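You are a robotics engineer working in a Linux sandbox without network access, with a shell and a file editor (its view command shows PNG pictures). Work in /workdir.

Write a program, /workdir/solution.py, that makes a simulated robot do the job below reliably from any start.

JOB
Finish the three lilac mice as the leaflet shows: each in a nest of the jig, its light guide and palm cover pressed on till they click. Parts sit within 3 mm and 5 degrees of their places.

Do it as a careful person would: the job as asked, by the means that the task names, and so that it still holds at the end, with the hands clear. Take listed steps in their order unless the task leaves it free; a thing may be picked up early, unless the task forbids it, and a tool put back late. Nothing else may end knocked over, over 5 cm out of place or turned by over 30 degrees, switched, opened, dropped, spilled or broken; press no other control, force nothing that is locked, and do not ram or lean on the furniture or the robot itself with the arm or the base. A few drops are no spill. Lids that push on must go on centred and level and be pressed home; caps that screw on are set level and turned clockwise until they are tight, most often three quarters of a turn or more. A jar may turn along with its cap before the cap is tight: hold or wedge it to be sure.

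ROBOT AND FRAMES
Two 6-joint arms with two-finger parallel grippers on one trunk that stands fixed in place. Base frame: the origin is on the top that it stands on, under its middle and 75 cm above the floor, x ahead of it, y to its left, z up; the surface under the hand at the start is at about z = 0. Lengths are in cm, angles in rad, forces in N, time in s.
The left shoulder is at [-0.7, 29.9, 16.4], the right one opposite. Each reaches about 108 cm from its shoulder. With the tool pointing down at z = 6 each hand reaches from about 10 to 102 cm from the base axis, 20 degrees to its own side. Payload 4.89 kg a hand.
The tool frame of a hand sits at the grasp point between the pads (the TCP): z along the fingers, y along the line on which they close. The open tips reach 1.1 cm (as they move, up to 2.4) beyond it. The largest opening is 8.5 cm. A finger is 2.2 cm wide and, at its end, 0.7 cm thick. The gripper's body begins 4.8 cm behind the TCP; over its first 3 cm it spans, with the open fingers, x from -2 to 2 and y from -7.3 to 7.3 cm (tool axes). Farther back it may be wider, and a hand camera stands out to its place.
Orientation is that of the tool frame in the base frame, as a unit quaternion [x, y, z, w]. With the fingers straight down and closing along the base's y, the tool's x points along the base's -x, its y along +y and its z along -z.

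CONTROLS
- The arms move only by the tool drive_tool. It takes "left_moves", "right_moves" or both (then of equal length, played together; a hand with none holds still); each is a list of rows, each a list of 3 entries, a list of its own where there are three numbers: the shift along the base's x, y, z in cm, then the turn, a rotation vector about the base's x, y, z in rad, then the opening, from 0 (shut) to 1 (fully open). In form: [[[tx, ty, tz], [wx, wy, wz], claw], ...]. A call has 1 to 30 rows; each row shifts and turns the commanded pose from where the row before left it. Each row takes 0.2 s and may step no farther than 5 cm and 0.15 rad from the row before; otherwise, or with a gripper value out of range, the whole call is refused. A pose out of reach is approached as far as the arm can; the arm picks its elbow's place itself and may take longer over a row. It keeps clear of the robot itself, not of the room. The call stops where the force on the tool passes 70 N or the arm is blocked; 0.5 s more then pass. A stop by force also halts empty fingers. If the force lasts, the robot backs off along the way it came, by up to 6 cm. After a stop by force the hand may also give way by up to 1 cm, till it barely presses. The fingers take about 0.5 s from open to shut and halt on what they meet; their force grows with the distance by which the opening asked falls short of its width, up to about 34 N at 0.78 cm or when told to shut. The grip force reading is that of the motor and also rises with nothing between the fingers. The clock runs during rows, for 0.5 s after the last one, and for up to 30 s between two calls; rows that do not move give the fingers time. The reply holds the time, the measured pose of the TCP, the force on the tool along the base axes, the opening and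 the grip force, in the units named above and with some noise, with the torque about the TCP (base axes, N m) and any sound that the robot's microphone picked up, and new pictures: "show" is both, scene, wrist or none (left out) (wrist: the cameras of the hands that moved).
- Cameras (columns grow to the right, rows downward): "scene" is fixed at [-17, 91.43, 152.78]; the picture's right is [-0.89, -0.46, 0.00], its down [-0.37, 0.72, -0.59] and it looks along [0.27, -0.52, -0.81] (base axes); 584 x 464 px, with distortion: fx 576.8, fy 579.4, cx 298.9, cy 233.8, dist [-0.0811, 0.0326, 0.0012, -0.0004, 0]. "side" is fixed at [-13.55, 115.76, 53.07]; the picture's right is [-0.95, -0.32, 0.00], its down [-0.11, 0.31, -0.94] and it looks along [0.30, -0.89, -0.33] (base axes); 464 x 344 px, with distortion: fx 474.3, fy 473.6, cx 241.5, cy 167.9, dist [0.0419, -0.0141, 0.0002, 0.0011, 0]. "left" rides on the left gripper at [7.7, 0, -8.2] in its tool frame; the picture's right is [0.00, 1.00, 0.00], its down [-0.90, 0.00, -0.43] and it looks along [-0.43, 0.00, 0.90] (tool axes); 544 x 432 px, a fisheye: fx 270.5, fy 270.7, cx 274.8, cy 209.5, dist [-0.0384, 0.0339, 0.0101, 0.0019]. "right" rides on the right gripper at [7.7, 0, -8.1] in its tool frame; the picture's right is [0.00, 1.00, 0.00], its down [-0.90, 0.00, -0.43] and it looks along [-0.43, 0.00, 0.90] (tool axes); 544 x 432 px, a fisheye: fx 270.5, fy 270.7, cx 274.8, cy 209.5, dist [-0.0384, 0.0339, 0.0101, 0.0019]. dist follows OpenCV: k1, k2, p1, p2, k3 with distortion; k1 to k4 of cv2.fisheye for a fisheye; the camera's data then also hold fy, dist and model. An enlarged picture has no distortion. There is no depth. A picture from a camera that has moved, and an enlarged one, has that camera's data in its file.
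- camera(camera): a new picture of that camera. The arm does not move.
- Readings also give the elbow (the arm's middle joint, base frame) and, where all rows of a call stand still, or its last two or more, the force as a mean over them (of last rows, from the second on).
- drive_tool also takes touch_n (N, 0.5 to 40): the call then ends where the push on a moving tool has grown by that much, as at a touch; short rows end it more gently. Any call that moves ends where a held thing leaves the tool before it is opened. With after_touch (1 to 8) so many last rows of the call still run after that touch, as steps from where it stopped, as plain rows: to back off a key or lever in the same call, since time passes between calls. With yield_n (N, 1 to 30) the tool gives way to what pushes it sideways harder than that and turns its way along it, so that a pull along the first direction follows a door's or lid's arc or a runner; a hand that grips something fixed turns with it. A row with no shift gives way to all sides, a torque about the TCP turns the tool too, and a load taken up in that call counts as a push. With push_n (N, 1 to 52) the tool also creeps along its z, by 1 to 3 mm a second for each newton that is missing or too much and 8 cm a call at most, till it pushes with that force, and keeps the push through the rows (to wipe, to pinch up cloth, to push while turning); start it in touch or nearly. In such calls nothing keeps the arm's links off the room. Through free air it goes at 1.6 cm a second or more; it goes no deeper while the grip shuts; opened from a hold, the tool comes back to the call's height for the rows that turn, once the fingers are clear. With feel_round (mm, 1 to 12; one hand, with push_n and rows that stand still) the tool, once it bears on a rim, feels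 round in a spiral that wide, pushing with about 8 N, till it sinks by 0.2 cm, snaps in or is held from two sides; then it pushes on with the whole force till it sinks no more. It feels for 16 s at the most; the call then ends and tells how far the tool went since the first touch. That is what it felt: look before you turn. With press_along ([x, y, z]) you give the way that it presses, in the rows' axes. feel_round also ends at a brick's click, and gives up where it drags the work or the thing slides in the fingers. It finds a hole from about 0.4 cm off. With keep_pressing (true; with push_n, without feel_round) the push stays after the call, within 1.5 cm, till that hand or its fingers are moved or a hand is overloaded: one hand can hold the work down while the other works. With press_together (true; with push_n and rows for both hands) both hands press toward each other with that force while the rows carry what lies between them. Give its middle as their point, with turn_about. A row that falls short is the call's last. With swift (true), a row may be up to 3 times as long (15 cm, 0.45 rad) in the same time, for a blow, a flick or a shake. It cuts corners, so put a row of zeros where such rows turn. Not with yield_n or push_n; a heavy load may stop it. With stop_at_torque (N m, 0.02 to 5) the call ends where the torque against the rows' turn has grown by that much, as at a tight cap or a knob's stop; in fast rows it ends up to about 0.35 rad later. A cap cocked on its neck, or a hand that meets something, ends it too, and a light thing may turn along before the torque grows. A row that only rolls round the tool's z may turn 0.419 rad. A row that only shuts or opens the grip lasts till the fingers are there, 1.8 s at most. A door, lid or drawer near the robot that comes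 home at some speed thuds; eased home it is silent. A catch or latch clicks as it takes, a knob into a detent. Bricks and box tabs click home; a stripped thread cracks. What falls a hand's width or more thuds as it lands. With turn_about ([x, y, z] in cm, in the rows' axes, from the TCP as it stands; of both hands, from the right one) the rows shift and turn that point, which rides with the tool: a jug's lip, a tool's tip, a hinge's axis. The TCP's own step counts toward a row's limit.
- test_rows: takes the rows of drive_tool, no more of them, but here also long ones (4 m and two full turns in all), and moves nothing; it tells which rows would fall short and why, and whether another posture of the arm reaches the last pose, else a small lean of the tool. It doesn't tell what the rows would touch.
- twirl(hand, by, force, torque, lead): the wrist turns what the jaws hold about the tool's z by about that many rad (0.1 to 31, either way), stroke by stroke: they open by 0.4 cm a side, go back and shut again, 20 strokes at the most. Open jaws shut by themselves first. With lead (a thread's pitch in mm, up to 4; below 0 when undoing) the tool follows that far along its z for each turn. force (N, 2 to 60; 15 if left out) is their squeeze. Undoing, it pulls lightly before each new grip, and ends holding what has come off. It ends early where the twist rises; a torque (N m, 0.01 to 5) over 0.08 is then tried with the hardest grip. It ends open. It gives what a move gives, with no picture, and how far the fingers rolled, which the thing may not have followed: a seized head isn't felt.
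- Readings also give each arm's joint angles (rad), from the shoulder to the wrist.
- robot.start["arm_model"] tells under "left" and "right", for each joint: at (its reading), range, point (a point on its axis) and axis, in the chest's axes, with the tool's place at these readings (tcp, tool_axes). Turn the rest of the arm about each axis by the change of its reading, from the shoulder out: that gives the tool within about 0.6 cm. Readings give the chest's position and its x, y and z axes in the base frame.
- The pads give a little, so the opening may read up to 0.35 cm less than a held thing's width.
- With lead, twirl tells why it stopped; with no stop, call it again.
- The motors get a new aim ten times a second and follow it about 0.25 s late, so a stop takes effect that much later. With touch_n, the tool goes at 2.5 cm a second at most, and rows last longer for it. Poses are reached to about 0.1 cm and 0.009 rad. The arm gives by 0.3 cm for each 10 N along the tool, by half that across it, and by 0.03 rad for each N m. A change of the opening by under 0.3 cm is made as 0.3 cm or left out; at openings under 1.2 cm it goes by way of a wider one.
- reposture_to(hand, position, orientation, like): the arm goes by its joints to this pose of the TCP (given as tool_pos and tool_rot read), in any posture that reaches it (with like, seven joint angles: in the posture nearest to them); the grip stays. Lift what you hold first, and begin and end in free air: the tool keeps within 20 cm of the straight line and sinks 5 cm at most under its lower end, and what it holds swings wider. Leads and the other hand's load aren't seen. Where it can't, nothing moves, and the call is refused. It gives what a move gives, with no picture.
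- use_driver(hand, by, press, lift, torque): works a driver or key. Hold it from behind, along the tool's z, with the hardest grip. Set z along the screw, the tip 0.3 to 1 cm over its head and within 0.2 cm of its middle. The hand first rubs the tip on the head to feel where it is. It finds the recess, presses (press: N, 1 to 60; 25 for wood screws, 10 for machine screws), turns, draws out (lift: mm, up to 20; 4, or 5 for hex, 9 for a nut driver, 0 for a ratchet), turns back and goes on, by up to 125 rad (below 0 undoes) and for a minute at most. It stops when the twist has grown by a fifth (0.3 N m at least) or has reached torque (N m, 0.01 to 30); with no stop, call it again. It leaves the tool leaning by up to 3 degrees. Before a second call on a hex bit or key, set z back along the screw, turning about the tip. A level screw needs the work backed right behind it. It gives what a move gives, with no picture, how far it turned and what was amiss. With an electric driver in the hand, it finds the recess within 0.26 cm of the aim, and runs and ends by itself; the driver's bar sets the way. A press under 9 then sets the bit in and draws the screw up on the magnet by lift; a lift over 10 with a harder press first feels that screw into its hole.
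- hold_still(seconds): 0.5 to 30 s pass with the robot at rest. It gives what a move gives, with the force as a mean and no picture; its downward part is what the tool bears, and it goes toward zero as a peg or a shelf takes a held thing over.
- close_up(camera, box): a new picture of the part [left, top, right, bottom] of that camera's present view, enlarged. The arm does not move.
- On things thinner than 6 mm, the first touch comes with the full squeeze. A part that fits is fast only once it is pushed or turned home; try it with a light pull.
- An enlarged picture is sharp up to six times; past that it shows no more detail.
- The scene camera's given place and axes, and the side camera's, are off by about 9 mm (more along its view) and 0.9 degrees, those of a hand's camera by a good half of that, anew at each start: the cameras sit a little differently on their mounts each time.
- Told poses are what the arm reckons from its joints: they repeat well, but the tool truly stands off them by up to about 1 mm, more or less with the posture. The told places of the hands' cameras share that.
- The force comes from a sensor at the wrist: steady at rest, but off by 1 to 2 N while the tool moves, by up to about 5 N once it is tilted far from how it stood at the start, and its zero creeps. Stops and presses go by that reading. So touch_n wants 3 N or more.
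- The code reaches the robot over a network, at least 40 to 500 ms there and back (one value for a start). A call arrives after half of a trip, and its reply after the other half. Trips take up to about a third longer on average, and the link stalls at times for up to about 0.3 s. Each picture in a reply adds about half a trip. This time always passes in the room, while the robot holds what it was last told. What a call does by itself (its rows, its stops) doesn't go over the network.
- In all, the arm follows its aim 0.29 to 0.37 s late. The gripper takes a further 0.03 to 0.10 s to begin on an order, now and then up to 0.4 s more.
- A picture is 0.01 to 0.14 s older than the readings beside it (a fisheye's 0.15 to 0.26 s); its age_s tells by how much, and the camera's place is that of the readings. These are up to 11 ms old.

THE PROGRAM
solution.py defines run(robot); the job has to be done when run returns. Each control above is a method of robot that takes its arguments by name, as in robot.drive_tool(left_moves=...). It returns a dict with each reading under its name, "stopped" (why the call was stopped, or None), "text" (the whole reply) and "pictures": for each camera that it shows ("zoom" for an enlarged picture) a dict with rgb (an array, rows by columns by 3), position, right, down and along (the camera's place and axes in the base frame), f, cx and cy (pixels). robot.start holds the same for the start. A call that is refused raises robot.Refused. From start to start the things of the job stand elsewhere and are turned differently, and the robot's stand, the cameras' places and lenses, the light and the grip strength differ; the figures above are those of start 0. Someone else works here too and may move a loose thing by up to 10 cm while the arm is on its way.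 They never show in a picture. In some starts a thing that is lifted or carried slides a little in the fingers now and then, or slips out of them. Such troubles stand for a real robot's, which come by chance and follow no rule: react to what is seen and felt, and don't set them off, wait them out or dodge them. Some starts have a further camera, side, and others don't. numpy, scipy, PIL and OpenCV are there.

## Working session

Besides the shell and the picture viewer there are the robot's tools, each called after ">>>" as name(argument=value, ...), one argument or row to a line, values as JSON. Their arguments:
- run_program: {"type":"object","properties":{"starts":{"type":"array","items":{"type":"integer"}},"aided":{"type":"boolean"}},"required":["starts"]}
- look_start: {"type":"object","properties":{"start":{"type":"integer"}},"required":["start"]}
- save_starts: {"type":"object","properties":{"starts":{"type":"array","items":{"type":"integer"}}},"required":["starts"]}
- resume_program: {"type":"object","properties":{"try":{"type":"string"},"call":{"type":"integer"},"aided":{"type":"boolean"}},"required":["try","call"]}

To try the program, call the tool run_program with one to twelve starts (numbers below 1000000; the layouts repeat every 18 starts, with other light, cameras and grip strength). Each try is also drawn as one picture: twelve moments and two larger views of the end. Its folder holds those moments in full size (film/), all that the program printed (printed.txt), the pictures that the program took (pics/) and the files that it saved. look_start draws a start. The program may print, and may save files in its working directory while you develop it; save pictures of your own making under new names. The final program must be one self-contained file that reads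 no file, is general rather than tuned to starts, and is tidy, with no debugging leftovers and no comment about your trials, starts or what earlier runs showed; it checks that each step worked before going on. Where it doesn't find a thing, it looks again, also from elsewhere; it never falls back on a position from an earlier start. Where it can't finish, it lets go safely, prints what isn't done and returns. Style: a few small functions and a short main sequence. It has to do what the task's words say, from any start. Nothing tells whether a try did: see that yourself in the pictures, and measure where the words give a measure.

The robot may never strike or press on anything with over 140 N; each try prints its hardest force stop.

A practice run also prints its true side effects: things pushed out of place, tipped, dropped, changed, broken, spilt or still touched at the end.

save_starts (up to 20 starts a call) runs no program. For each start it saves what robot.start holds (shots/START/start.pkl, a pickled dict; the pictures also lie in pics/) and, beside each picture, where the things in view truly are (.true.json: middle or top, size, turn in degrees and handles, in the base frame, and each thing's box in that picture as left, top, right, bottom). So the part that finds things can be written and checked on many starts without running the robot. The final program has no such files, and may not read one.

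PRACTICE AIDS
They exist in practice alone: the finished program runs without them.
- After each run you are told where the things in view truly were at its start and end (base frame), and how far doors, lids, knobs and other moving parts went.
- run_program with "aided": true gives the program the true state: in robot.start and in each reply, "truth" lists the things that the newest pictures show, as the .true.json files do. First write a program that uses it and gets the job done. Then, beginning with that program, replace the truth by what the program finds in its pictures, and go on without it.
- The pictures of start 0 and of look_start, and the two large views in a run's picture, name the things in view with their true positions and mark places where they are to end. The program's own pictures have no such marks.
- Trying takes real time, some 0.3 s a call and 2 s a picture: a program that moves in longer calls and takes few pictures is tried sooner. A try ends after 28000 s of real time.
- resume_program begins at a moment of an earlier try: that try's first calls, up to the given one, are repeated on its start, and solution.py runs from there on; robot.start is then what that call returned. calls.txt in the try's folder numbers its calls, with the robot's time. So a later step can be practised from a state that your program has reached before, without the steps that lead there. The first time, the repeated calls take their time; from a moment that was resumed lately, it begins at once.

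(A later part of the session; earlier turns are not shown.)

```bash
cd /workdir; ls; wc -l core.py arm.py steps.py; cat core.py
```

```text
__pycache__
arm.py
cal0.py
calt.py
cfit.py
core.py
core_v1.py
dev.py
devrun.py
exp1.py
exp2.py
gfit.py
hold.py
inject.py
keep
laid.py
lays.py
lg.sh
main.py
mfit.py
mice.pkl
mont.py
off.py
ortho.py
pics
plain.py
reach.py
res.py
runs
sh2.py
shots
show.py
solution.py
spy.py
start0
steps.py
steps_v1.py
t.py
t10.py
t11.py
t12.py
t13.py
t2.py
t3.py
t4.py
t5.py
t6.py
t7.py
t8.py
t9.py
tray.pkl
v
vis.py
  344 core.py
  150 arm.py
  458 steps.py
  952 total
"""Put three mice into the jig, then press a light guide and a palm cover onto each.

Lengths are in cm and angles in degrees. A pose is a 4x4 matrix in the base frame.
A mouse's frame lies on its foot, with x towards its rear; its parts' frames are parallel to it.
A hand's frame lies at the TCP, with z away from the fingertips and the camera on the -x side.
"""
from contextlib import suppress
from types import SimpleNamespace

import cv2
import numpy as np
from numpy.linalg import inv, norm
from scipy.ndimage import gaussian_filter1d
from scipy.spatial.transform import Rotation


# ---------------------------------------------------------------- poses

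def rigid(position, rotation):
    pose = np.eye(4)
    pose[:3, :3], pose[:3, 3] = rotation.as_matrix(), position
    return pose


def frame(x=0, y=0, z=0, yaw=0, pitch=0, roll=0):
    return rigid([x, y, z], Rotation.from_euler("ZYX", [yaw, pitch, roll], degrees=True))


def numbers(pose):
    return np.r_[pose[:3, 3], Rotation.from_matrix(pose[:3, :3]).as_euler("ZYX", degrees=True)]


def place(pose, points):
    return np.asarray(points, float) @ pose[:3, :3].T + pose[:3, 3]


def turned(pose, yaw):
    """A pose turned on the spot, about the vertical."""
    return rigid(pose[:3, 3], Rotation.from_matrix((frame(yaw=yaw) @ pose)[:3, :3]))


def near(pose, other, distance, angle=180):
    gap = inv(other) @ pose
    return norm(gap[:3, 3]) < distance and np.degrees(Rotation.from_matrix(gap[:3, :3]).magnitude()) <= angle


# ---------------------------------------------------------------- what the things look like

def trace(points, step=0.25):
    """Cut a line into short segments. Seen from above, the stronger side of an edge is on its left."""
    points = np.asarray(points, float)
    cuts = [np.linspace(a, b, 1 + max(1, round(norm((b - a) / step)))) for a, b in zip(points, points[1:])]
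    return np.concatenate([np.stack([cut[:-1], cut[1:]], 1) for cut in cuts])


def mirrored(*lines):
    segments = np.concatenate([trace(line) for line in lines])
    return np.concatenate([segments, segments[:, ::-1] * [1, -1, 1]])


def arch(x, half_width, top, bottom, power=0.8):
    angle = np.linspace(0, np.pi, 25)
    across, up = np.sign(np.cos(angle)) * np.abs(np.cos(angle)) ** power, np.abs(np.sin(angle)) ** power
    return np.c_[np.full(25, x), half_width * across, bottom + (top - bottom) * up]


def outline(view, pose, cloud, step=0.2):
    """The silhouette of a convex shell, without the chords that span its openings."""
    corners = cloud[cv2.convexHull(np.float32(view.project(place(pose, cloud))), clockwise=True, returnPoints=False)[:, 0]]
    return np.concatenate([trace(pair, step) for pair in zip(corners, np.roll(corners, -1, 0)) if norm(pair[0] - pair[1]) < 1.6])


def patch(xs, ys, z):
    return np.array([(x, y, z) for x in xs for y in ys], float)


def block(x0, x1, y0, y1, z):
    return patch(np.linspace(x0, x1, 2 + int((x1 - x0) / .3)), np.linspace(y0, y1, 2 + int((y1 - y0) / .3)), z)


NEST_YS = (-10, 0, 10)
JIG_MARKS = np.concatenate([trace(np.array([(-4, -.39, 0), (-1.6, -.39, 0), (-1.6, .39, 0), (-4, .39, 0), (-4, -.39, 0)])[::-1]
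                                  + (0, y, 0)) for y in NEST_YS])
STRIP_XS = [-5.3, -4.5, -3.5, -2.5, -1.5, -0.5, 0.1]
MOUSE_LIGHT = mirrored(
    np.c_[STRIP_XS, [.46, .49, .52, .53, .54, .52, .49], [2.27, 2.54, 2.86, 3.12, 3.37, 3.61, 3.71]],
    np.c_[np.full(6, .27), [.6, 1.25, 2, 2.5, 2.85, 3.05], [3.75, 3.82, 3.74, 3.58, 3.40, 3.20]],
    [(2.645 + .178 * np.cos(a), .946 + .178 * np.sin(a), 3.09) for a in np.linspace(0, 2 * np.pi, 9)])
MOUSE_TINT = mirrored(
    np.c_[STRIP_XS, [1.07, 1.12, 1.16, 1.19, 1.19, 1.17, 1.16], [2.34, 2.61, 2.91, 3.18, 3.43, 3.65, 3.77]],
    [(-5.385, .35, 2.28), (-5.385, 1.05, 2.28)])
COVER_SHELL = np.concatenate([arch(*section) for section in [
    (-2.46, 3.28, 1.55, -.83), (-1.5, 3.30, 1.53, -.97), (-.5, 3.24, 1.33, -1.13), (.4, 2.94, .93, -1.27),
    (1.2, 2.48, .42, -1.39), (1.8, 1.88, -.15, -1.48), (2.2, 1.28, -.68, -1.54), (2.46, .5, -1.21, -1.55)]])
COVER_RIM = trace(arch(-2.46, 3.13, 1.40, -.83)[5:-5])
COVER_LOGO = mirrored([(-.33, -.29, 1.28), (-.73, -.02, 1.40)])
GUIDE_BAND = np.concatenate([arch(x, 3.25, 1.15, -1.15) for x in (-.2, .2)])
GUIDE_UNDERSIDE = mirrored(arch(0, 2.97, .41, -1.15, 1)[:12])
GUIDE_BODY = np.concatenate([GUIDE_BAND, GUIDE_UNDERSIDE.mean(1), [(0, -.3, -.05), (0, .3, -.05)]])
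MOUSE_TOP = np.concatenate([np.minimum(COVER_SHELL + (3.88, 0, 2.43), (9, 9, 1.2))] + [
    arch(x, np.interp(x, [-6.3, -5, 1.3, 1.4, 4.7, 5.5], [1.5, 3.2, 3.3, 2.4, 2, 1]),
         np.interp(x, [-6.3, -5.3, -3.5, 0, 1.3, 1.4, 3.5, 5.5], [1.9, 2.9, 3.7, 4.3, 4.3, 3.1, 3.1, 1.6]), 1.2, .5)
    for x in np.arange(-6.3, 5.5, .3)])
NEST_TOP = np.concatenate([MOUSE_TOP + (.65, 0, 0), block(-6.5, -5.5, -1.2, 1.2, .8), block(6.7, 7.7, -1.2, 1.2, .8),
                           block(-4.5, -3.2, -3.9, 3.9, .8), block(3.1, 4.4, -4.1, 4.1, .8)])
FIXTURES = np.concatenate([block(-9.5, 9.5, -16, 16, 0), block(-12.3, 12.3, -39.4, -18.3, -.6)]
                          + [block(x - .6, x + .6, -27.5, -20.1, .7) for x in (-8.2, 0, 8.2)]
                          + [NEST_TOP + (0, y, 0) for y in NEST_YS])


def jig_edges(view, pose):
    return [("light", JIG_MARKS)]


def mouse_edges(view, pose):
    return [("light", MOUSE_LIGHT), ("tint", MOUSE_TINT)]


def guide_edges(view, pose):
    eye, (starts, ends) = place(inv(pose), view.pose[:3, 3]), GUIDE_UNDERSIDE.swapaxes(0, 1)
    side = 1 if eye[0] > 0 else -1
    rim = np.where(np.cross(ends - starts, eye - starts)[:, 0] > 0, -.2, .2)
    underside = GUIDE_UNDERSIDE[:, ::-side] + rim[:, None, None] * [side, 0, 0]
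    return [("pink", outline(view, pose, GUIDE_BAND, (.04, .3, .3)))] + [("pink", underside)] * int(abs(eye[0]) > 0.2)


def shell_edges(view, pose):
    return [("tint", outline(view, pose, COVER_SHELL))]


def cover_edges(view, pose):
    seen_from_front = place(inv(pose), view.pose[:3, 3])[0] < -4
    return shell_edges(view, pose) + [("light", COVER_LOGO)] + [("tint", COVER_RIM)] * int(seen_from_front)


# ---------------------------------------------------------------- pictures

def project(lens, camera, points):
    x, y, z = np.moveaxis(place(inv(camera), points), -1, 0)
    if lens.get("model") == "fisheye":
        angle = np.arctan2(np.hypot(x, y), z)
        gain = angle * np.polyval([*lens["dist"][::-1], 1], angle ** 2) / (np.hypot(x, y) + 1e-9)
    else:
        gain = 1 / np.maximum(z, 1e-3)
    return np.stack([lens["cx"] + lens["f"] * gain * x, lens["cy"] + lens.get("fy", lens["f"]) * gain * y], -1)


def camera_axes(picture):
    return Rotation.from_matrix(np.transpose([picture[key] for key in ("right", "down", "along")]))


class View:
    def __init__(self, picture, pose, balance):
        self.lens, self.pose = picture, pose
        self.rgb = cv2.GaussianBlur(np.float32(picture["rgb"] * balance), (0, 0), 0.8)
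        red, green, blue = cv2.split(self.rgb)
        tint = (red + blue) / 2 - green
        self.planes = {"light": (red + green + blue) / 3, "tint": tint, "pink": np.maximum(tint - 1.5 * (blue - red).clip(0), 0)}

    def project(self, points, shift=np.eye(4)):
        return project(self.lens, self.pose @ shift, points)


def sample(image, pixels):
    return cv2.remap(image, np.float32(pixels), None, cv2.INTER_LINEAR, borderValue=(np.nan,) * 4)


def find_edges(view, shift, plane, segments, reach):
    """For each segment: the pixel of the best edge across it, and its normal in cm a pixel (NaN if there is none)."""
    ends = view.project(segments, shift)
    middle, along = ends.mean(1), ends[:, 1] - ends[:, 0]
    normal = along[:, ::-1] * [1, -1] / (norm(along, axis=1, keepdims=True) + 1e-9)
    scale = view.lens["f"] / norm(segments.mean(1) - view.pose[:3, 3], axis=1)
    half = int(reach * np.median(scale)) + 2
    steps = np.arange(-half - 5, half + 6)
    profile = sample(view.planes[plane], middle[:, None] + steps[:, None] * normal[:, None])
    slope = np.nan_to_num(gaussian_filter1d(profile, 1.2, order=1))[:, 5:-5]
    peak = 1 + np.argmax(slope[:, 1:-1] * (1 - 0.5 * (steps[6:-6] / half) ** 2), axis=1)
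    before, top, after = np.take_along_axis(slope, peak[:, None] + [-1, 0, 1], 1).T
    offset = peak - half + np.clip((after - before) / np.maximum(2 * (2 * top - before - after), 1e-6), -1, 1)
    scale[top < max(1.0, 0.25 * np.median(top))] = np.nan
    return middle + offset[:, None] * normal, normal / scale[:, None]


def fit(views, edges, pose, slack, start=(), reach=0.8):
    """Shift a pose (six slacks), and the camera's mount (six more), till the model's edges lie on the pictures' edges."""
    slack, state = (np.r_[values, np.zeros(12 - len(values))] for values in (slack, start))

    def unpack(state):
        return pose @ frame(*(state * slack)[:6]), frame(*(state * slack)[6:])

    def errors(state):
        now, shift = unpack(state)
        return np.concatenate([((view.project(place(now, points), shift) - pixels) * normals).sum(1)
                               for view, points, pixels, normals in matches])

    free = np.flatnonzero(slack)
    for reach in np.geomspace(reach, 0.1, 7):
        now, shift = unpack(state)
        matches = [(view, segments.mean(1), *find_edges(view, shift, plane, place(now, segments), reach))
                   for view in views for plane, segments in edges(view, now)]
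        error = errors(state)
        jacobian = np.nan_to_num([errors(state + 1e-3 * np.eye(12)[i]) - error for i in free]) * 1e3
        error, step = np.nan_to_num(error), np.zeros(len(free))
        for _ in range(4):
            weighted = jacobian / (0.07 ** 2 * (1 + ((error + step @ jacobian) / (0.3 * reach)) ** 2) ** 2)
            step = -np.linalg.solve(weighted @ jacobian.T + np.eye(len(free)), weighted @ error + state[free])
        state[free] += step
    now, shift = unpack(state)
    tolerance = max(0.04, 0.8 * norm(now[:3, 3] - views[0].pose[:3, 3]) / views[0].lens["f"])
    return SimpleNamespace(pose=now, shift=shift, state=state, match=np.mean(np.abs(errors(state)) < tolerance))


def best_fit(views, edges, pose, slack):
    """Fit from scattered starting points, till one of them matches well."""
    best = fit(views, edges, pose, slack)
    for start in np.random.default_rng(0).uniform(-2, 2, (30, 6)):
        if best.match > 0.82:
            break
        other = fit(views, edges, pose, slack, start)
        if other.match > best.match + 0.05:
            best = other
    return best


CELL = 0.25


def colour_map(view, colour, grid, z):
    """Which cells of the level plane at a height show a colour."""
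    red, green, blue = cv2.split(sample(view.rgb, view.project(np.dstack([grid, np.full(grid.shape[:2], z)]))))
    light, tint = (red + green + blue) / 3, (red + blue) / 2 - green
    rosy = (tint > 0.08 * light + 4) & (red > green)
    return {"lilac": rosy & (blue > 1.04 * red),
            "pink": cv2.dilate(np.uint8(rosy & (blue < 1.1 * red)), np.ones((2, 2))) > 0,
            "black": (light < 80) & (green < 1.3 * red + 8),
            "grey": (light > 70) & (np.abs(tint) < 0.07 * light) & (red < 1.05 * blue) & (blue < 1.4 * red),
            "mark": light < 0.72 * cv2.morphologyEx(np.nan_to_num(light), cv2.MORPH_CLOSE, np.ones((7, 7)))}[colour]


def search(view, kind, centre, span):
    """The spots of the bench, round a point, at which a kind's coloured patches show."""
    grid = np.stack(np.meshgrid(*[np.arange(c - span, c + span, CELL) for c in centre[:2]], indexing="ij"), -1)
    maps = [colour_map(view, colour, grid, points[0, 2]) == shows for colour, shows, points in kind.patches]
    cells, found = np.argwhere(maps[0]), []
    for yaw in kind.yaws:
        offsets = [np.int32(np.round(place(frame(yaw=yaw), points)[:, :2] / CELL)) for _, _, points in kind.patches]
        at, score = cells - offsets[0][0], np.ones(len(cells))
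        for layer, offset in zip(maps, offsets):
            index = np.clip(at[:, None] + offset, 0, len(grid) - 1)
            share = layer[index[..., 0], index[..., 1]].mean(1)
            at, score = at[share > 0.5], (score * share)[share > 0.5]
        found.append(np.c_[score, grid[0, 0] + at * CELL, np.full(len(at), yaw)][score > kind.score])
    found, poses = np.concatenate(found), []
    while len(found):
        best = found[found[:, 0].argmax()]
        around = norm(found[:, 1:3] - best[1:3], axis=1) < 4
        ties = found[around & (found[:, 0] > 0.97 * best[0]) & (np.abs(found[:, 3] - best[3]) < 25)].mean(0)
        poses.append(frame(*ties[1:3], 0, ties[3]))
        found = found[~around]
    return poses


# ---------------------------------------------------------------- the kinds of things

def grip_at(x, z, tilt, reach, yaw):
    """The hand's pose that puts the middle of the fingertips at a point of a thing's middle plane."""
    return frame(x, 0, z, 0, tilt) @ frame(0, 0, reach, yaw)


def mouse_grips(yaw, *tilts):
    return [grip_at(max(1.3, 1.8 - 1.7 * lean), 0.95 + 0.45 * abs(lean), tilt, 1.75, yaw)
            for tilt, lean in zip(tilts, np.sin(np.radians(tilts)))]


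def leaning(grips, angle):
    """The same grips with the hand leaning to either side, and a little higher."""
    return [frame(z=1.2, roll=roll) @ frame(z=-1) @ grip for grip in grips for roll in (angle, -angle)]


def band_spots(y, z, slope, *twists):
    """Places on both halves of a guide's band, with x along the band."""
    return [frame(0, y * side, z, 0, 90) @ frame(yaw=(90 - slope) * side + twist) for side in (1, -1) for twist in twists]


def all_round(pitch):
    return [frame(pitch=-pitch) @ frame(yaw=yaw, pitch=pitch) for yaw in range(40, 360, 40)]


def cover_grips(*tilts):
    return [frame(pitch=9) @ grip_at(-1.2, -1.15 + 1.1 * abs(lean), tilt, 1.85, yaw)
            for tilt, lean in zip(tilts, np.sin(np.radians(tilts))) for yaw in (0, 180)]


JIG = SimpleNamespace(
    name="jig", edges=jig_edges, rest=frame(z=1), radius=15, yaws=range(-20, 21, 2), score=0.6, nudges=[],
    patches=[("mark", True, patch([-2.8, -3.6, -2], NEST_YS, 1)), ("grey", True, patch([0, 3, 5], NEST_YS, 1)),
             ("grey", True, patch([-8.5, 8.5], range(-14, 15, 4), 1)), ("grey", False, patch([-11, 11], range(-14, 15, 4), 1))],
    lying=([1, 1, 1, 4, 0, 0], 0.4))
MOUSE = SimpleNamespace(
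    name="mouse", edges=mouse_edges, rest=frame(), radius=8, yaws=range(0, 360, 8), score=0.4, nudges=[],
    patches=[("lilac", True, patch([-2, -.5, -1.2, -3, -4, -4.8], [-2.1, 2.1], 3)),
             ("black", True, patch([1.2, 2, 3, 4], [-1.8, 0, 1.8], 2.6)),
             ("lilac", False, patch([-4.5, -3.5, -2.5, -1.5, -.5], [-.5, .5], 3.1)),
             ("lilac", False, np.r_[patch([-5, -3, -1], [-4.2, 4.2], 2.3), patch([-7.3], [-2, 0, 2], 2.3)])],
    lying=([.6, .6, .5, 8, 5, 5], 0.58), in_hand=([.6, .3, .6, 3, 12, 5], 0.55), hovers=(5.5, 2.4),
    grips=[mouse_grips(0, 0, 10, -10), mouse_grips(0, 20, -20)],
    steep=[mouse_grips(180, 0, -20, 20, -30, -35) + mouse_grips(0, 30, 40),
           leaning(mouse_grips(0, 0, 20, -20) + mouse_grips(180, 0, -20, 20), 10)],
    open=8.5, shut=0, width=(6.2, 6.9), supply=(5, 30), seat=frame(.65), play=(.4, 4))
GUIDE = SimpleNamespace(
    name="light guide", edges=guide_edges, rest=frame(z=1.6), radius=5, yaws=range(-90, 90, 6), score=0.7, nudges=[],
    patches=[("pink", True, patch([0], [0, -.8, .8, -1.6, 1.6, -2.2, 2.2], 2.3)),
             ("pink", False, np.r_[patch([-1.8, 1.8], [-2, 0, 2], 2.3), patch([0], [-4.2, 4.2], 2.3)]),
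             ("lilac", False, patch([-1, 1], [-2, 0, 2], 2.3))],
    lying=([.5, 1.3, .3, 8, 1, 1], 0.6), in_hand=([.05, .6, .15, 1, 1, 4], 0.42), hovers=(2.4,),
    grips=[[grip_at(0, .72, 0, 2.4, yaw) for yaw in (90, -90)]], steep=[],
    open=1.6, shut=0, width=(.15, .6), supply=(8, -24), seat=frame(1.07, 0, 2.77), play=(.4, 10), button=(1.3, 0, 4.05))
FALLEN = SimpleNamespace(
    name="fallen light guide", edges=guide_edges, rest=frame(z=2.5), radius=5, yaws=range(0, 180, 8), score=0.65,
    nudges=[frame(0, 0, 0, yaw, pitch) @ frame(z=-.75) for yaw in (-30, 0, 30) for pitch in range(0, 360, 45)],
    patches=[("pink", True, patch([0], [0, -.5, .5, -1, 1, -1.5, 1.5, -2, 2], 2.5))],
    lying=([1.5, 1, 1.5, 15, 15, 10], 0.5), in_hand=([.3, .4, .4, 6, 6, 5], 0.55),
    shoulders=band_spots(2.4, .1, 37, 0),
    spots=[spot for at in [(0, .7, 0), (.9, .65, 8), (1.7, .5, 18), (2.4, .1, 37), (2.9, -.5, 58), (3.3, -1.4, 70)]
           for spot in band_spots(*at, -20, 0, 20, 160, 180, 200)],
    open=2.1, shut=0, width=(.15, 1.7))
COVER = SimpleNamespace(
    name="palm cover", edges=cover_edges, rest=frame(z=1.6, pitch=-9), radius=5, yaws=range(0, 360, 15), score=0.7,
    nudges=all_round(-9),
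    patches=[("lilac", True, patch([0, -1.6, -.8, .8, 1.5], [0, -.6, .6], 2.2)),
             ("lilac", True, patch([-1.8, -.8, .2], [-2.4, 2.4], 1.8)),
             ("lilac", False, np.r_[patch([-3.4], [-2, 0, 2], 1.6), patch([-1.5, .5], [-4.1, 4.1], 1.6),
                                    patch([2.6], [-2.7, 2.7], 1.6), patch([3.4], [0], 1.6)])],
    lying=([.6, .6, .5, 10, 5, 5], 0.7), in_hand=([.5, .1, .5, 2, 12, 2], 0.5), hovers=(2.4,),
    grips=[cover_grips(0), cover_grips(10)], steep=[cover_grips(20, -15, 30, -30, 40)],
    open=7.5, shut=5.75, width=(5.6, 6.8), supply=(8, -33), seat=frame(3.88, 0, 2.43), play=(.4, 4), button=(3.5, 0, 3.95))
UPTURNED = SimpleNamespace(
    name="upturned palm cover", edges=shell_edges, rest=frame(z=1.2, pitch=156), radius=5, nudges=all_round(156), yaws=[],
    lying=([.6, .6, .6, 8, 6, 6], 0.75), hovers=(),
    grips=[[grip_at(-.9, -.1, tilt, 1.85, yaw) for tilt in tilts for yaw in (0, 180)] for tilts in ([-156], [-136, -176, -121, 169])],
    front=grip_at(-.5, -.9, -88, 1.85, 0), open=7.5, shut=5.75, width=(5.6, 6.8))
GUIDE.dropped, COVER.dropped, MOUSE.dropped = [FALLEN], [UPTURNED], []
CLEARING = frame(11, 14, 0, -90)
```

```bash
cd /workdir; cat arm.py
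```

```text
# ---------------------------------------------------------------- an arm

class Trouble(Exception):
    """A step did not work."""


class OutOfReach(Trouble):
    """Neither arm can take a thing in the way that was asked."""


LANE_X, CARRY_Z, HIGH_Z = 32, 10.5, 38
WRIST_LENGTH, WRIST_OFFSET = 27, 13.3
STILL = [0, 0, 0]


class Arm:
    def __init__(self, robot, side):
        self.robot, self.side, self.sign = robot, side, 1 if side == "left" else -1
        self.base = np.add(robot.start["chest position"], robot.start["arm_model"][side]["point"][0])[:2]
        self.clicked = False
        self.read(robot.start)
        self.lens = robot.start["pictures"][side]
        self.eye = inv(self.pose) @ rigid(self.pose[:3, 3], camera_axes(self.lens))
        self.mount = inv(self.pose @ self.eye) @ rigid(self.lens["position"], camera_axes(self.lens))
        self.balance, self.claw, self.parked = np.ones(3), 1.0, False
        self.jig = self.put_back_at = None

    def read(self, reply):
        tool = rigid(reply[self.side + "_tool_pos"], Rotation.from_quat(reply[self.side + "_tool_rot"]))
        self.pose = tool @ frame(pitch=180)
        self.force, self.width, self.squeeze = (np.array(reply[self.side + key]) for key in ("_ft_force", "_width", "_grasp_force"))
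        self.clicked |= "snap" in reply.get("text", "")
        return reply

    def heading(self, at):
        """The yaw at which the last joint is in the middle of its range."""
        x, y = place(frame(*at), [0, 0, WRIST_LENGTH])[:2] - self.base
        return np.degrees(np.arctan2(y, x) + self.sign * np.arcsin(min(1, WRIST_OFFSET / np.hypot(x, y))))

    def unwound(self, pose):
        at = numbers(pose)
        at[3] -= 360 * round((at[3] - self.heading(at)) / 360)
        return at

    def route(self, start, goal):
        """Way points that keep long moves, and their turning, in the free lane between the robot and the leaflet."""
        start, goal = self.unwound(start), self.unwound(goal)
        if norm(goal[:2] - start[:2]) < 12 and abs(goal[3] - start[3]) < 45:
            return [goal]
        stops = [np.r_[x, at[1], max(at[2], CARRY_Z), at[3:]]
                 for at, x in ((start, start[0]), (start, LANE_X), (goal, LANE_X), (goal, goal[0]))]
        for at in stops[1:3]:
            at[3] = np.clip(at[3], self.heading(at) - 165, self.heading(at) + 165)
        return stops + [goal]

    def rows(self, stops, shift=3.5, turn=7.5):
        track = [self.unwound(self.pose)]
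        for stop in stops:
            gap = np.abs(stop - track[-1])
            count = int(np.ceil(max(norm(gap[:3]) / shift, gap[3:].sum() / turn, 1)))
            track += list(np.linspace(track[-1], stop, count + 1)[1:])
        poses = [frame(*at) for at in track]
        return [[(b - a)[:3, 3].tolist(), Rotation.from_matrix(b[:3, :3] @ a[:3, :3].T).as_rotvec().tolist(), self.claw]
                for a, b in zip(poses, poses[1:])]

    def reaches(self, *goals):
        stops = [stop for a, b in zip((self.pose,) + goals, goals) for stop in self.route(a, b)]
        for turn in (45, 90):
            rows = self.rows(stops, 100, turn)
            if len(rows) <= 30:
                break
        try:
            return "fall short" not in self.robot.test_rows(**{self.side + "_moves": rows})["text"]
        except self.robot.Refused:
            return False

    def drive(self, rows, **options):
        rows = rows + [[STILL, STILL, self.claw]] * 3
        for first in range(0, len(rows), 30):
            reply = self.read(self.robot.drive_tool(**{self.side + "_moves": rows[first:first + 30]}, **options))
            if reply["stopped"]:
                break
        return reply

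    def follow(self, stops):
        reply = self.drive(self.rows(stops))
        if reply["stopped"] or not near(self.pose, frame(*stops[-1]), 1, 5):
            raise Trouble(f"the {self.side} arm did not arrive: {reply['stopped'] or 'out of reach'}")

    def move(self, goal):
        self.follow(self.route(self.pose, goal))

    def settle(self, goal):
        for _ in range(3):
            self.move(goal)
            if near(self.pose, goal, 0.035):
                break

    def shift(self, by):
        return self.drive([[list(by), STILL, self.claw]])

    def touches(self, goal, force, step=0.3):
        """Go slowly to a pose; tell whether something was in the way."""
        return bool(self.drive(self.rows([self.unwound(goal)], step), touch_n=force)["stopped"])

    def grip(self, opening):
        self.claw = min(1.0, opening / 8.5)
        for _ in range(3):
            if not self.shift(STILL)["stopped"]:
                break

    def holds(self, kind):
        return self.squeeze > 1.5 and kind.width[0] < self.width < kind.width[1]

    def rise(self, height):
        at = self.unwound(self.pose)
        at[2] = max(at[2], height)
        self.follow([at])

    def swing(self, angles):
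        return [np.r_[self.base + 40 * np.array([np.cos(a), self.sign * np.sin(a)]), HIGH_Z, self.sign * np.degrees(a) / 2, 0, 0]
                for a in np.radians(angles)]

    def park(self):
        """Swing the arm round to its own side, where the other one has the whole table."""
        if not self.parked:
            self.rise(HIGH_Z)
            self.move(frame(*self.swing([0])[0]))
            self.follow(self.swing([40, 80, 120]))
            self.parked = True

    def unpark(self):
        if self.parked:
            self.follow(self.swing([80, 40, 0]))
            self.parked = False

    def look(self, centre=None, radius=None):
        """The whole picture of the hand's camera, or a close-up of what lies round a point."""
        if centre is None:
            picture = self.robot.camera(camera=self.side)["pictures"][self.side]
        else:
            camera = self.pose @ self.eye @ self.mount
            pixel = project(self.lens, camera, centre)
            half = max(46, self.lens["f"] * np.arctan2(radius, norm(centre - camera[:3, 3])))
            size = np.array(self.lens["rgb"].shape[1::-1]) - 1
            box = np.r_[np.clip(pixel - half, 0, size - 92), np.clip(pixel + half, 92, size)]
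            picture = self.robot.close_up(camera=self.side, box=[int(edge) for edge in box])["pictures"]["zoom"]
        return View(picture, rigid(self.pose[:3, 3], camera_axes(picture)) @ self.mount, self.balance)
```

```bash
cd /workdir; cat steps.py
```

```text
# ---------------------------------------------------------------- finding things

SURVEY_YS = range(-36, 63, 14)
PLATE_COLOUR = np.array([133, 140, 146])


def measure(arm, kind, guess, limits=None):
    """The pose of a thing near a guess, from a close-up."""
    slack, least_match = limits or kind.lying
    best = best_fit([arm.look(guess[:3, 3], kind.radius)], kind.edges, guess, slack)
    if best.match < least_match:
        raise Trouble(f"the {kind.name} is not where it was expected")
    return best.pose


def recognise(arm, kinds, spot):
    """The kind and pose of the thing on a spot of the bench; the first kind is the likeliest."""
    view, results = arm.look((spot @ kinds[0].rest)[:3, 3], kinds[0].radius), []
    for kind in kinds:
        slack, least_match = kind.lying
        fits = [fit([view], kind.edges, spot @ kind.rest @ nudge, slack) for nudge in (frame(), *kind.nudges)]
        best = best_fit([view], kind.edges, max(fits, key=lambda result: result.match).pose, slack)
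        if best.match >= least_match:
            results.append((best.match + 0.06 * (kind is kinds[0]), kind, best.pose))
    if not results:
        raise Trouble(f"that is no {kinds[0].name}")
    return max(results, key=lambda result: result[0])[1:]


def seated(arm, kind, seat):
    pose = measure(arm, kind, seat)
    if not near(pose, seat, *kind.play):
        raise Trouble(f"the {kind.name} lies askew")
    return pose


def locate(arm, kinds, centre, taken=()):
    """The kind and pose of the thing nearest to a point and not at a taken place, looking from one place after another."""
    arm.grip(8.5)
    for y in sorted(SURVEY_YS, key=lambda y: abs(y - centre[1])):
        outlook = frame(LANE_X, y, HIGH_Z, 0, 12)
        if not arm.reaches(outlook):
            continue
        arm.move(outlook)
        view = arm.look(np.array([min(centre[0] + 8, LANE_X), y, 0]), 22) if GUIDE in kinds else arm.look()
        spots = [spot for kind in kinds if kind.yaws for spot in search(view, kind, centre, 60)]
        for spot in sorted(spots, key=lambda spot: norm(spot[:2, 3] - centre))[:8]:
            with suppress(Trouble):
                kind, pose = recognise(arm, kinds, spot)
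                if pose[2, 3] > -2 and all(norm((pose - seat)[:2, 3]) > 1 for seat in taken):
                    return kind, pose
    raise Trouble(f"no {kinds[0].name} was found")


def calibrate(arm, jig):
    """Fit the camera's mount and colours, and the jig's pose as this arm reckons it, to pictures of the empty jig."""
    views, state, jig = [], (), frame(*jig[:2, 3], 0, numbers(jig)[3]) @ JIG.rest
    for y, height, yaw, pitch in [(0, 16, 0, 25), (0, 16, 0, -10), (-10, 5, 0, 0), (10, 5, 0, 0), (0, 5, 90, 0), (0, 5, -90, 0)]:
        mark = jig @ frame(-2.8, y)
        outlook = mark @ frame(0, 0, 0, yaw, pitch) @ frame(z=height)
        if arm.reaches(outlook):
            arm.move(outlook)
            views.append(arm.look(mark[:3, 3], 13 if height > 10 else 3))
            result = fit(views, jig_edges, jig, [1, 1, .15, 3, .2, .2] + [.6] * 6, state, reach=1.2)
            state = result.state
    if len(views) < 4 or result.match < 0.3:
        raise Trouble("the jig's marks could not be measured")
    arm.jig, arm.mount = result.pose, arm.mount @ result.shift
    plate = place(arm.jig, patch(range(-6, 7, 2), range(-12, 13, 2), 0))[None]
    colour = np.nanmedian(np.hstack([sample(view.rgb, view.project(plate, result.shift)) for view in views[:2]]), axis=(0, 1))
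    arm.balance = arm.balance * PLATE_COLOUR / colour


class Bench:
    """The two arms, of which one works while the other is parked."""

    def __init__(self, robot):
        self.arm, self.spare = Arm(robot, "right"), Arm(robot, "left")
        self.vacated, self.mice, self.tried = {}, {}, []

    def swap(self):
        self.arm.park()
        self.arm, self.spare = self.spare, self.arm
        self.arm.unpark()

    def set_up(self):
        self.arm.rise(HIGH_Z)
        self.spare.park()
        _, jig = locate(self.arm, [JIG], np.array([LANE_X, 6]))
        calibrate(self.arm, jig)
        self.swap()
        calibrate(self.arm, self.spare.jig)

    def clear_up(self):
        if not self.spare.parked:
            let_go(self.spare)
            self.spare.park()
        let_go(self.arm)

    def tries(self, hand, distance, angle):
        return sum(near(hand, other, distance, angle) for other in self.tried)

    def nest(self, y):
        return self.arm.jig @ frame(y=y) @ MOUSE.seat

    def seat(self, kind, y):
        return self.nest(y) if kind is MOUSE else self.nest(y) @ kind.seat

    def check_mouse(self, y):
        self.mice[y] = inv(self.arm.jig) @ seated(self.arm, MOUSE, self.nest(y))

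    def mouse(self, y):
        """The pose of the mouse in a nest; as it was last seen, if a part hides it now."""
        with suppress(Trouble):
            self.check_mouse(y)
        return self.arm.jig @ self.mice[y]


# ---------------------------------------------------------------- picking up and setting down

def choose_grip(bench, tiers, pose, goals):
    """The first grip with which the working arm, or else the other, reaches both a thing and one of its goals."""
    for tier in tiers:
        for swap in (False, True):
            if swap:
                bench.swap()
            for grip in tier:
                for goal in sorted(goals, key=lambda goal: (goal @ grip)[0, 2]):
                    if bench.arm.reaches(pose @ grip @ frame(z=7), pose @ grip, goal @ grip):
                        return grip, goal
    raise OutOfReach("no grip is within reach")


def ranked(bench, tiers, pose):
    """The grips that come from above: first those not yet tried, and those with the camera away from the leaflet."""
    def drawbacks(grip):
        return bench.tries(pose @ grip, 0.6, 8), place(pose @ grip, [-8, 0, 0])[0] > pose[0, 3] + 3

    return [sorted((grip for grip in tier if (pose @ grip)[2, 2] > 0.7), key=drawbacks) for tier in tiers]


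def feel_height(arm, guide, grip):
    """Correct a guide's height by touching its top, of which the fingers may take only 4 mm."""
    contact = guide @ grip @ frame(z=.43)
    arm.grip(0)
    arm.move(contact @ frame(z=1))
    if not arm.touches(contact @ frame(z=-.6), 3, 0.1):
        raise Trouble("the light guide is not where it was expected")
    guide = guide @ frame(z=(inv(contact) @ arm.pose)[2, 3])
    arm.move(arm.pose @ frame(z=1))
    arm.grip(GUIDE.open)
    return guide


def close_on(arm, kind, put_back_at):
    arm.grip(kind.shut)
    if not arm.holds(kind):
        raise Trouble(f"the {kind.name} was not gripped")
    arm.put_back_at, arm.clicked = put_back_at, False


def pick_up(bench, kind, pose, grip):
    """Look at a thing from close by, grip it and lift it; returns its pose in the hand."""
    arm = bench.arm
    bench.tried.append(pose @ grip)
    arm.grip(kind.open)
    arm.move(pose @ grip @ frame(z=7))
    pose = measure(arm, kind, pose)
    if kind is GUIDE:
        pose = feel_height(arm, pose, grip)
    else:
        arm.move(pose @ grip @ frame(z=4))
    blocked = arm.touches(pose @ grip, 6)
    if not near(arm.pose @ inv(grip), measure(arm, kind, pose), 0.7):
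        raise Trouble(f"the {kind.name} is not between the fingers")
    if not blocked:
        arm.settle(pose @ grip)
    close_on(arm, kind, arm.pose)
    arm.rise(CARRY_Z)
    return inv(grip)


def check_hold(arm, kind, held):
    """The pose of a thing in the hand, which changes when it slides."""
    if not arm.holds(kind):
        raise Trouble(f"the {kind.name} has slipped out")
    return inv(arm.pose) @ measure(arm, kind, arm.pose @ held, kind.in_hand)


def hover(arm, kind, held, goal):
    """Bring a held thing to just over its goal; returns its pose in the hand."""
    arm.move(frame(z=5.5) @ goal @ inv(held))
    for height in kind.hovers:
        arm.touches(frame(z=height) @ goal @ inv(held), 8, 0.5)
        held = check_hold(arm, kind, held)
    return held


def release(arm, opening):
    arm.grip(opening)
    arm.put_back_at = None
    arm.move(arm.pose @ frame(z=5))


def set_down(arm, kind, held, goal):
    arm.settle(frame(z=1.2) @ goal @ inv(held))
    arm.touches(frame(z=-.3) @ goal @ inv(held), 5)
    release(arm, min(kind.open, 7.8))


def let_go(arm):
    """Put back what the hand still holds, and draw it clear."""
    arm.shift(STILL)
    holding = arm.squeeze > 1.5 and arm.width > 0.15
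    if holding and arm.put_back_at is not None:
        with suppress(Trouble):
            arm.rise(CARRY_Z)
            arm.move(frame(z=CARRY_Z - arm.put_back_at[2, 3]) @ arm.put_back_at)
            arm.touches(arm.put_back_at, 4)
    with suppress(Trouble):
        release(arm, arm.width + 1.0 * holding)
    arm.rise(CARRY_Z)


def shift(bench, kind, tiers, pose, spots):
    """Move a thing to one of some spots; returns that spot."""
    grip, spot = choose_grip(bench, tiers, pose, spots)
    held = pick_up(bench, kind, pose, grip)
    set_down(bench.arm, kind, hover(bench.arm, kind, held, spot), spot)
    return spot


def fetch(bench, kind, pose, goal):
    """Pick a thing up. One that lies too awkwardly to go straight to its goal is first shifted to a vacated place."""
    spot = bench.vacated.setdefault(kind.name, pose)
    try:
        grip, _ = choose_grip(bench, ranked(bench, kind.grips, pose), pose, [goal])
    except OutOfReach:
        pose = shift(bench, kind, ranked(bench, kind.steep, pose), pose, [spot, turned(spot, 180)])
        grip, _ = choose_grip(bench, ranked(bench, kind.grips, pose), pose, [goal])
    return pick_up(bench, kind, pose, grip)


# ---------------------------------------------------------------- rescuing what has slipped out

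def turn_over(bench, pose):
    """Move an upturned cover beside the jig, take it from its front and tip it back onto its rim; returns its new pose."""
    spot = frame(40, bench.arm.jig[1, 3] + 31, 0, 45)
    if not near(pose, spot @ UPTURNED.rest, 2.5, 20):
        pose = shift(bench, UPTURNED, ranked(bench, UPTURNED.grips, pose), pose, [spot @ UPTURNED.rest])
    shift(bench, UPTURNED, [[UPTURNED.front]], pose, [spot @ frame(0, 0, 2.8, yaw, 41) for yaw in (180, 90)])
    return locate(bench.arm, [COVER], spot[:2, 3])[1]


def floor_under(arm, foot, opening):
    """How low the fingertips of a vertical hand can get at a place."""
    along, across, height = place(inv(foot) @ arm.jig, FIXTURES).T
    return np.max((height - 2.2 * (np.abs(across) - opening / 2 - .7).clip(0))[np.abs(along) < 1.3], initial=0)


def plan_pinch(arm, guide, spot):
    """How a vertical hand pinches a fallen guide at a spot, and how much room its fingers have there."""
    x, y, _, yaw = numbers(guide @ spot)[:4]
    along, across, height = place(inv(frame(x, y, 0, yaw)) @ guide, GUIDE_BODY).T
    between = (np.abs(along) < 1.3) & (np.abs(across) < 1.5)
    low, high, level = across[between].min(), across[between].max(), height[between].mean()
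    foot, opening = frame(x, y, 0, yaw) @ frame(y=(low + high) / 2), max(1.3, high - low + .6)
    floor = floor_under(arm, foot, opening)
    hemmed_in = level < min(floor + .05, 2.5)
    room = min(level - floor_under(arm, foot, .2), 0) - .4 if hemmed_in else min(level + .2 - floor, .5)
    return SimpleNamespace(foot=foot, level=level, opening=opening, room=room, hemmed_in=hemmed_in,
                           hand=foot @ frame(z=max(floor, level - .4) + 2.3), at_shoulder=any(spot is s for s in FALLEN.shoulders))


def choose_pinch(bench, guide):
    """The spot of a fallen guide that has the most room round it; a shoulder if that will do."""
    def merit(pinch):
        at_leaflet = place(inv(bench.arm.jig) @ pinch.hand, [(-10, 0, 0), (0, 7, 0), (0, -7, 0)])[:, 0].max() > 14
        return pinch.room + .2 * pinch.at_shoulder - .1 * pinch.opening - .2 * bench.tries(pinch.hand, 1, 180) - at_leaflet

    pinches = sorted((plan_pinch(bench.arm, guide, spot) for spot in FALLEN.shoulders + FALLEN.spots), key=merit, reverse=True)
    hand, _ = choose_grip(bench, [[pinch.hand for pinch in pinches[:6]]], frame(), [frame()])
    return next(pinch for pinch in pinches if pinch.hand is hand)


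def slide_out(arm, pinch):
    """Lay the shut fingertips on a fallen guide and slide it away from what hems it in."""
    offsets = np.array([(pinch.foot[:3, 3] - point)[:2] for point in place(arm.jig, FIXTURES) if point[2] > pinch.level])
    away = (offsets / (1 + norm(offsets, axis=1, keepdims=True) ** 4)).sum(0)
    arm.grip(0)
    arm.move(pinch.foot @ frame(z=pinch.level + 3.6))
    arm.touches(pinch.foot @ frame(z=pinch.level + 2.2), 3, 0.1)
    arm.drive([[STILL, STILL, 0]] * 5 + [[[*0.2 * away / norm(away), 0], STILL, 0]] * 12, push_n=7, yield_n=12)


def inspect(arm, guide):
    """The pose of a fallen guide, with x upward, as seen from three sides: a mouse may hide part of it."""
    views = []
    for yaw in (-70, 0, 70):
        arm.move(frame(*guide[:2, 3], 15, yaw))
        views.append(arm.look(guide[:3, 3], FALLEN.radius))
    guide = best_fit(views, guide_edges, guide, FALLEN.lying[0]).pose
    return guide if guide[2, 0] > 0 else guide @ frame(yaw=180)


def pinch_up(bench, guide):
    """Lift a fallen guide by its edges; returns its pose in the hand."""
    choose_pinch(bench, guide)
    guide = inspect(bench.arm, guide)
    pinch, arm = choose_pinch(bench, guide), bench.arm
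    arm.grip(pinch.opening)
    arm.move(frame(z=5) @ pinch.hand)
    bench.tried.append(pinch.hand)
    if pinch.hemmed_in:
        slide_out(arm, pinch)
        raise Trouble("the light guide had to be slid out first")
    arm.settle(frame(z=1.5) @ pinch.hand)
    arm.touches(frame(z=-.2) @ pinch.hand, 4, 0.15)
    if arm.pose[2, 3] > pinch.hand[2, 3] + .3:
        raise Trouble("the fingers find no room beside the light guide")
    held = inv(arm.pose) @ guide
    close_on(arm, FALLEN, CLEARING @ frame(z=2.2))
    if arm.touches(frame(z=2) @ arm.pose, 10):
        arm.put_back_at = None
        raise Trouble("the light guide is caught")
    arm.rise(CARRY_Z)
    if not pinch.at_shoulder or held[2, 0] < 0.95:
        raise Trouble("the light guide has to be laid flat first")
    return check_hold(arm, FALLEN, held)


def hand_over(bench, held):
    """Pass a guide that is held by its shoulder to the other hand, which takes it by its faces."""
    giver, taker = bench.arm, bench.spare
    giver.move(frame(30, 0, 17, 90 * giver.sign, -45) @ inv(held))
    guide = giver.pose @ check_hold(giver, FALLEN, held)
    grip = max(GUIDE.grips[0], key=lambda grip: (guide @ grip)[0, 0])
    taker.unpark()
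    taker.move(guide @ grip @ frame(z=7))
    taker.settle(feel_height(taker, guide, grip) @ grip)
    close_on(taker, GUIDE, giver.put_back_at)
    release(giver, FALLEN.open)
    bench.swap()
    return inv(grip)


# ---------------------------------------------------------------- putting together

def lay_guide(bench, y, held):
    """Bring the guide up against the wall of its groove, and lower it along that till a finger rests on the wall."""
    arm = bench.arm
    for _ in range(5):
        mouse = bench.mouse(y)
        goal, forward = mouse @ frame(z=.8) @ GUIDE.seat @ inv(held), -mouse[:3, 0]
        arm.settle(frame(*-.25 * forward) @ goal)
        free = arm.force
        for _ in range(10):
            arm.shift(0.08 * forward)
            if (free - arm.force) @ forward > 1.3 and (goal - arm.pose)[:3, 3] @ forward < .08:
                break
        rests = arm.touches(frame(z=-1) @ arm.pose, 5)
        if not arm.holds(GUIDE):
            break
        if rests and arm.pose[2, 3] < mouse[2, 3] + 6.4:
            return release(arm, 1.0)
    raise Trouble("the light guide does not go into its groove")


def lay_cover(bench, y, held):
    """Lower the cover just behind the guide."""
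    arm, goal = bench.arm, bench.mouse(y) @ frame(.07) @ COVER.seat @ inv(held)
    arm.settle(frame(z=1.2) @ goal)
    arm.touches(frame(z=.1) @ goal, 4, 0.15)
    arm.settle(frame(z=arm.pose[2, 3] - goal[2, 3]) @ goal)
    release(arm, 7.5)


def press_home(arm, kind, mouse):
    """Press on a part with shut fingers, harder and harder, till it clicks."""
    yaw = 0 if kind is COVER else 90 * np.sign(numbers(inv(mouse) @ arm.pose)[3])
    contact = mouse @ frame(*kind.button, yaw) @ frame(z=2.4)
    arm.grip(0)
    arm.move(frame(z=3) @ contact)
    arm.settle(frame(z=.6) @ contact)
    free = arm.force[2]
    for _ in range(14):
        if arm.clicked or arm.force[2] - free > 48:
            break
        arm.shift([0, 0, -.25])
    arm.shift([0, 0, 4])
    if not arm.clicked:
        raise Trouble(f"the {kind.name} did not click")


def lay(bench, kind, held, y):
    """Put a held mouse into a nest, or a held part onto the mouse in that nest."""
    held = hover(bench.arm, kind, held, bench.seat(kind, y))
    if kind is MOUSE:
        set_down(bench.arm, kind, held, bench.nest(y))
    else:
        (lay_guide if kind is GUIDE else lay_cover)(bench, y, held)


def secure(bench, kind, y):
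    if kind is MOUSE:
        return bench.check_mouse(y)
    mouse = bench.mouse(y)
    seated(bench.arm, kind, mouse @ kind.seat)
    press_home(bench.arm, kind, mouse)
    bench.mouse(y)


def find(bench, kind, y, mishap):
    """The next thing of a kind. After a mishap, look for it at its seat and then round the place of the mishap."""
    arm, seat = bench.arm, bench.seat(kind, y)
    if mishap is None:
        return locate(arm, [kind], arm.jig[:2, 3] + kind.supply, [bench.seat(kind, other) for other in NEST_YS])
    if norm(mishap - seat[:2, 3]) < 8:
        with suppress(Trouble):
            arm.grip(8.5)
            arm.move(seat @ kind.grips[0][0] @ frame(z=7))
            return kind, measure(arm, kind, seat)
    return locate(arm, [kind] + kind.dropped, mishap, [bench.seat(kind, other) for other in NEST_YS if other < y])


def install(bench, kind, y):
    mishap = None
    for _ in range(12):
        try:
            found, pose = find(bench, kind, y, mishap)
            if found is UPTURNED:
                pose = turn_over(bench, pose)
            if found is FALLEN:
                lay(bench, kind, hand_over(bench, pinch_up(bench, pose)), y)
            elif not (kind is GUIDE and near(pose, bench.seat(kind, y), 1) and near(pose, bench.mouse(y) @ kind.seat, *kind.play)):
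                lay(bench, kind, fetch(bench, kind, pose, bench.seat(kind, y)), y)
            return secure(bench, kind, y)
        except Trouble as trouble:
            print(f"Trying again: {trouble}.")
            bench.clear_up()
            mishap = bench.arm.pose[:2, 3]
    raise Trouble(f"the {kind.name} could not be fitted")


def run(robot):
    bench, to_do = Bench(robot), [(kind, y) for kind in (MOUSE, GUIDE, COVER) for y in NEST_YS]
    try:
        bench.set_up()
        while to_do:
            install(bench, *to_do[0])
            to_do.pop(0)
    except (Trouble, robot.Refused) as trouble:
        print(f"Stopped: {trouble}. Not done:", ", ".join(f"{kind.name} {NEST_YS.index(y) + 1}" for kind, y in to_do))
    with suppress(Trouble, robot.Refused):
        bench.clear_up()
        bench.arm.rise(HIGH_Z)
```

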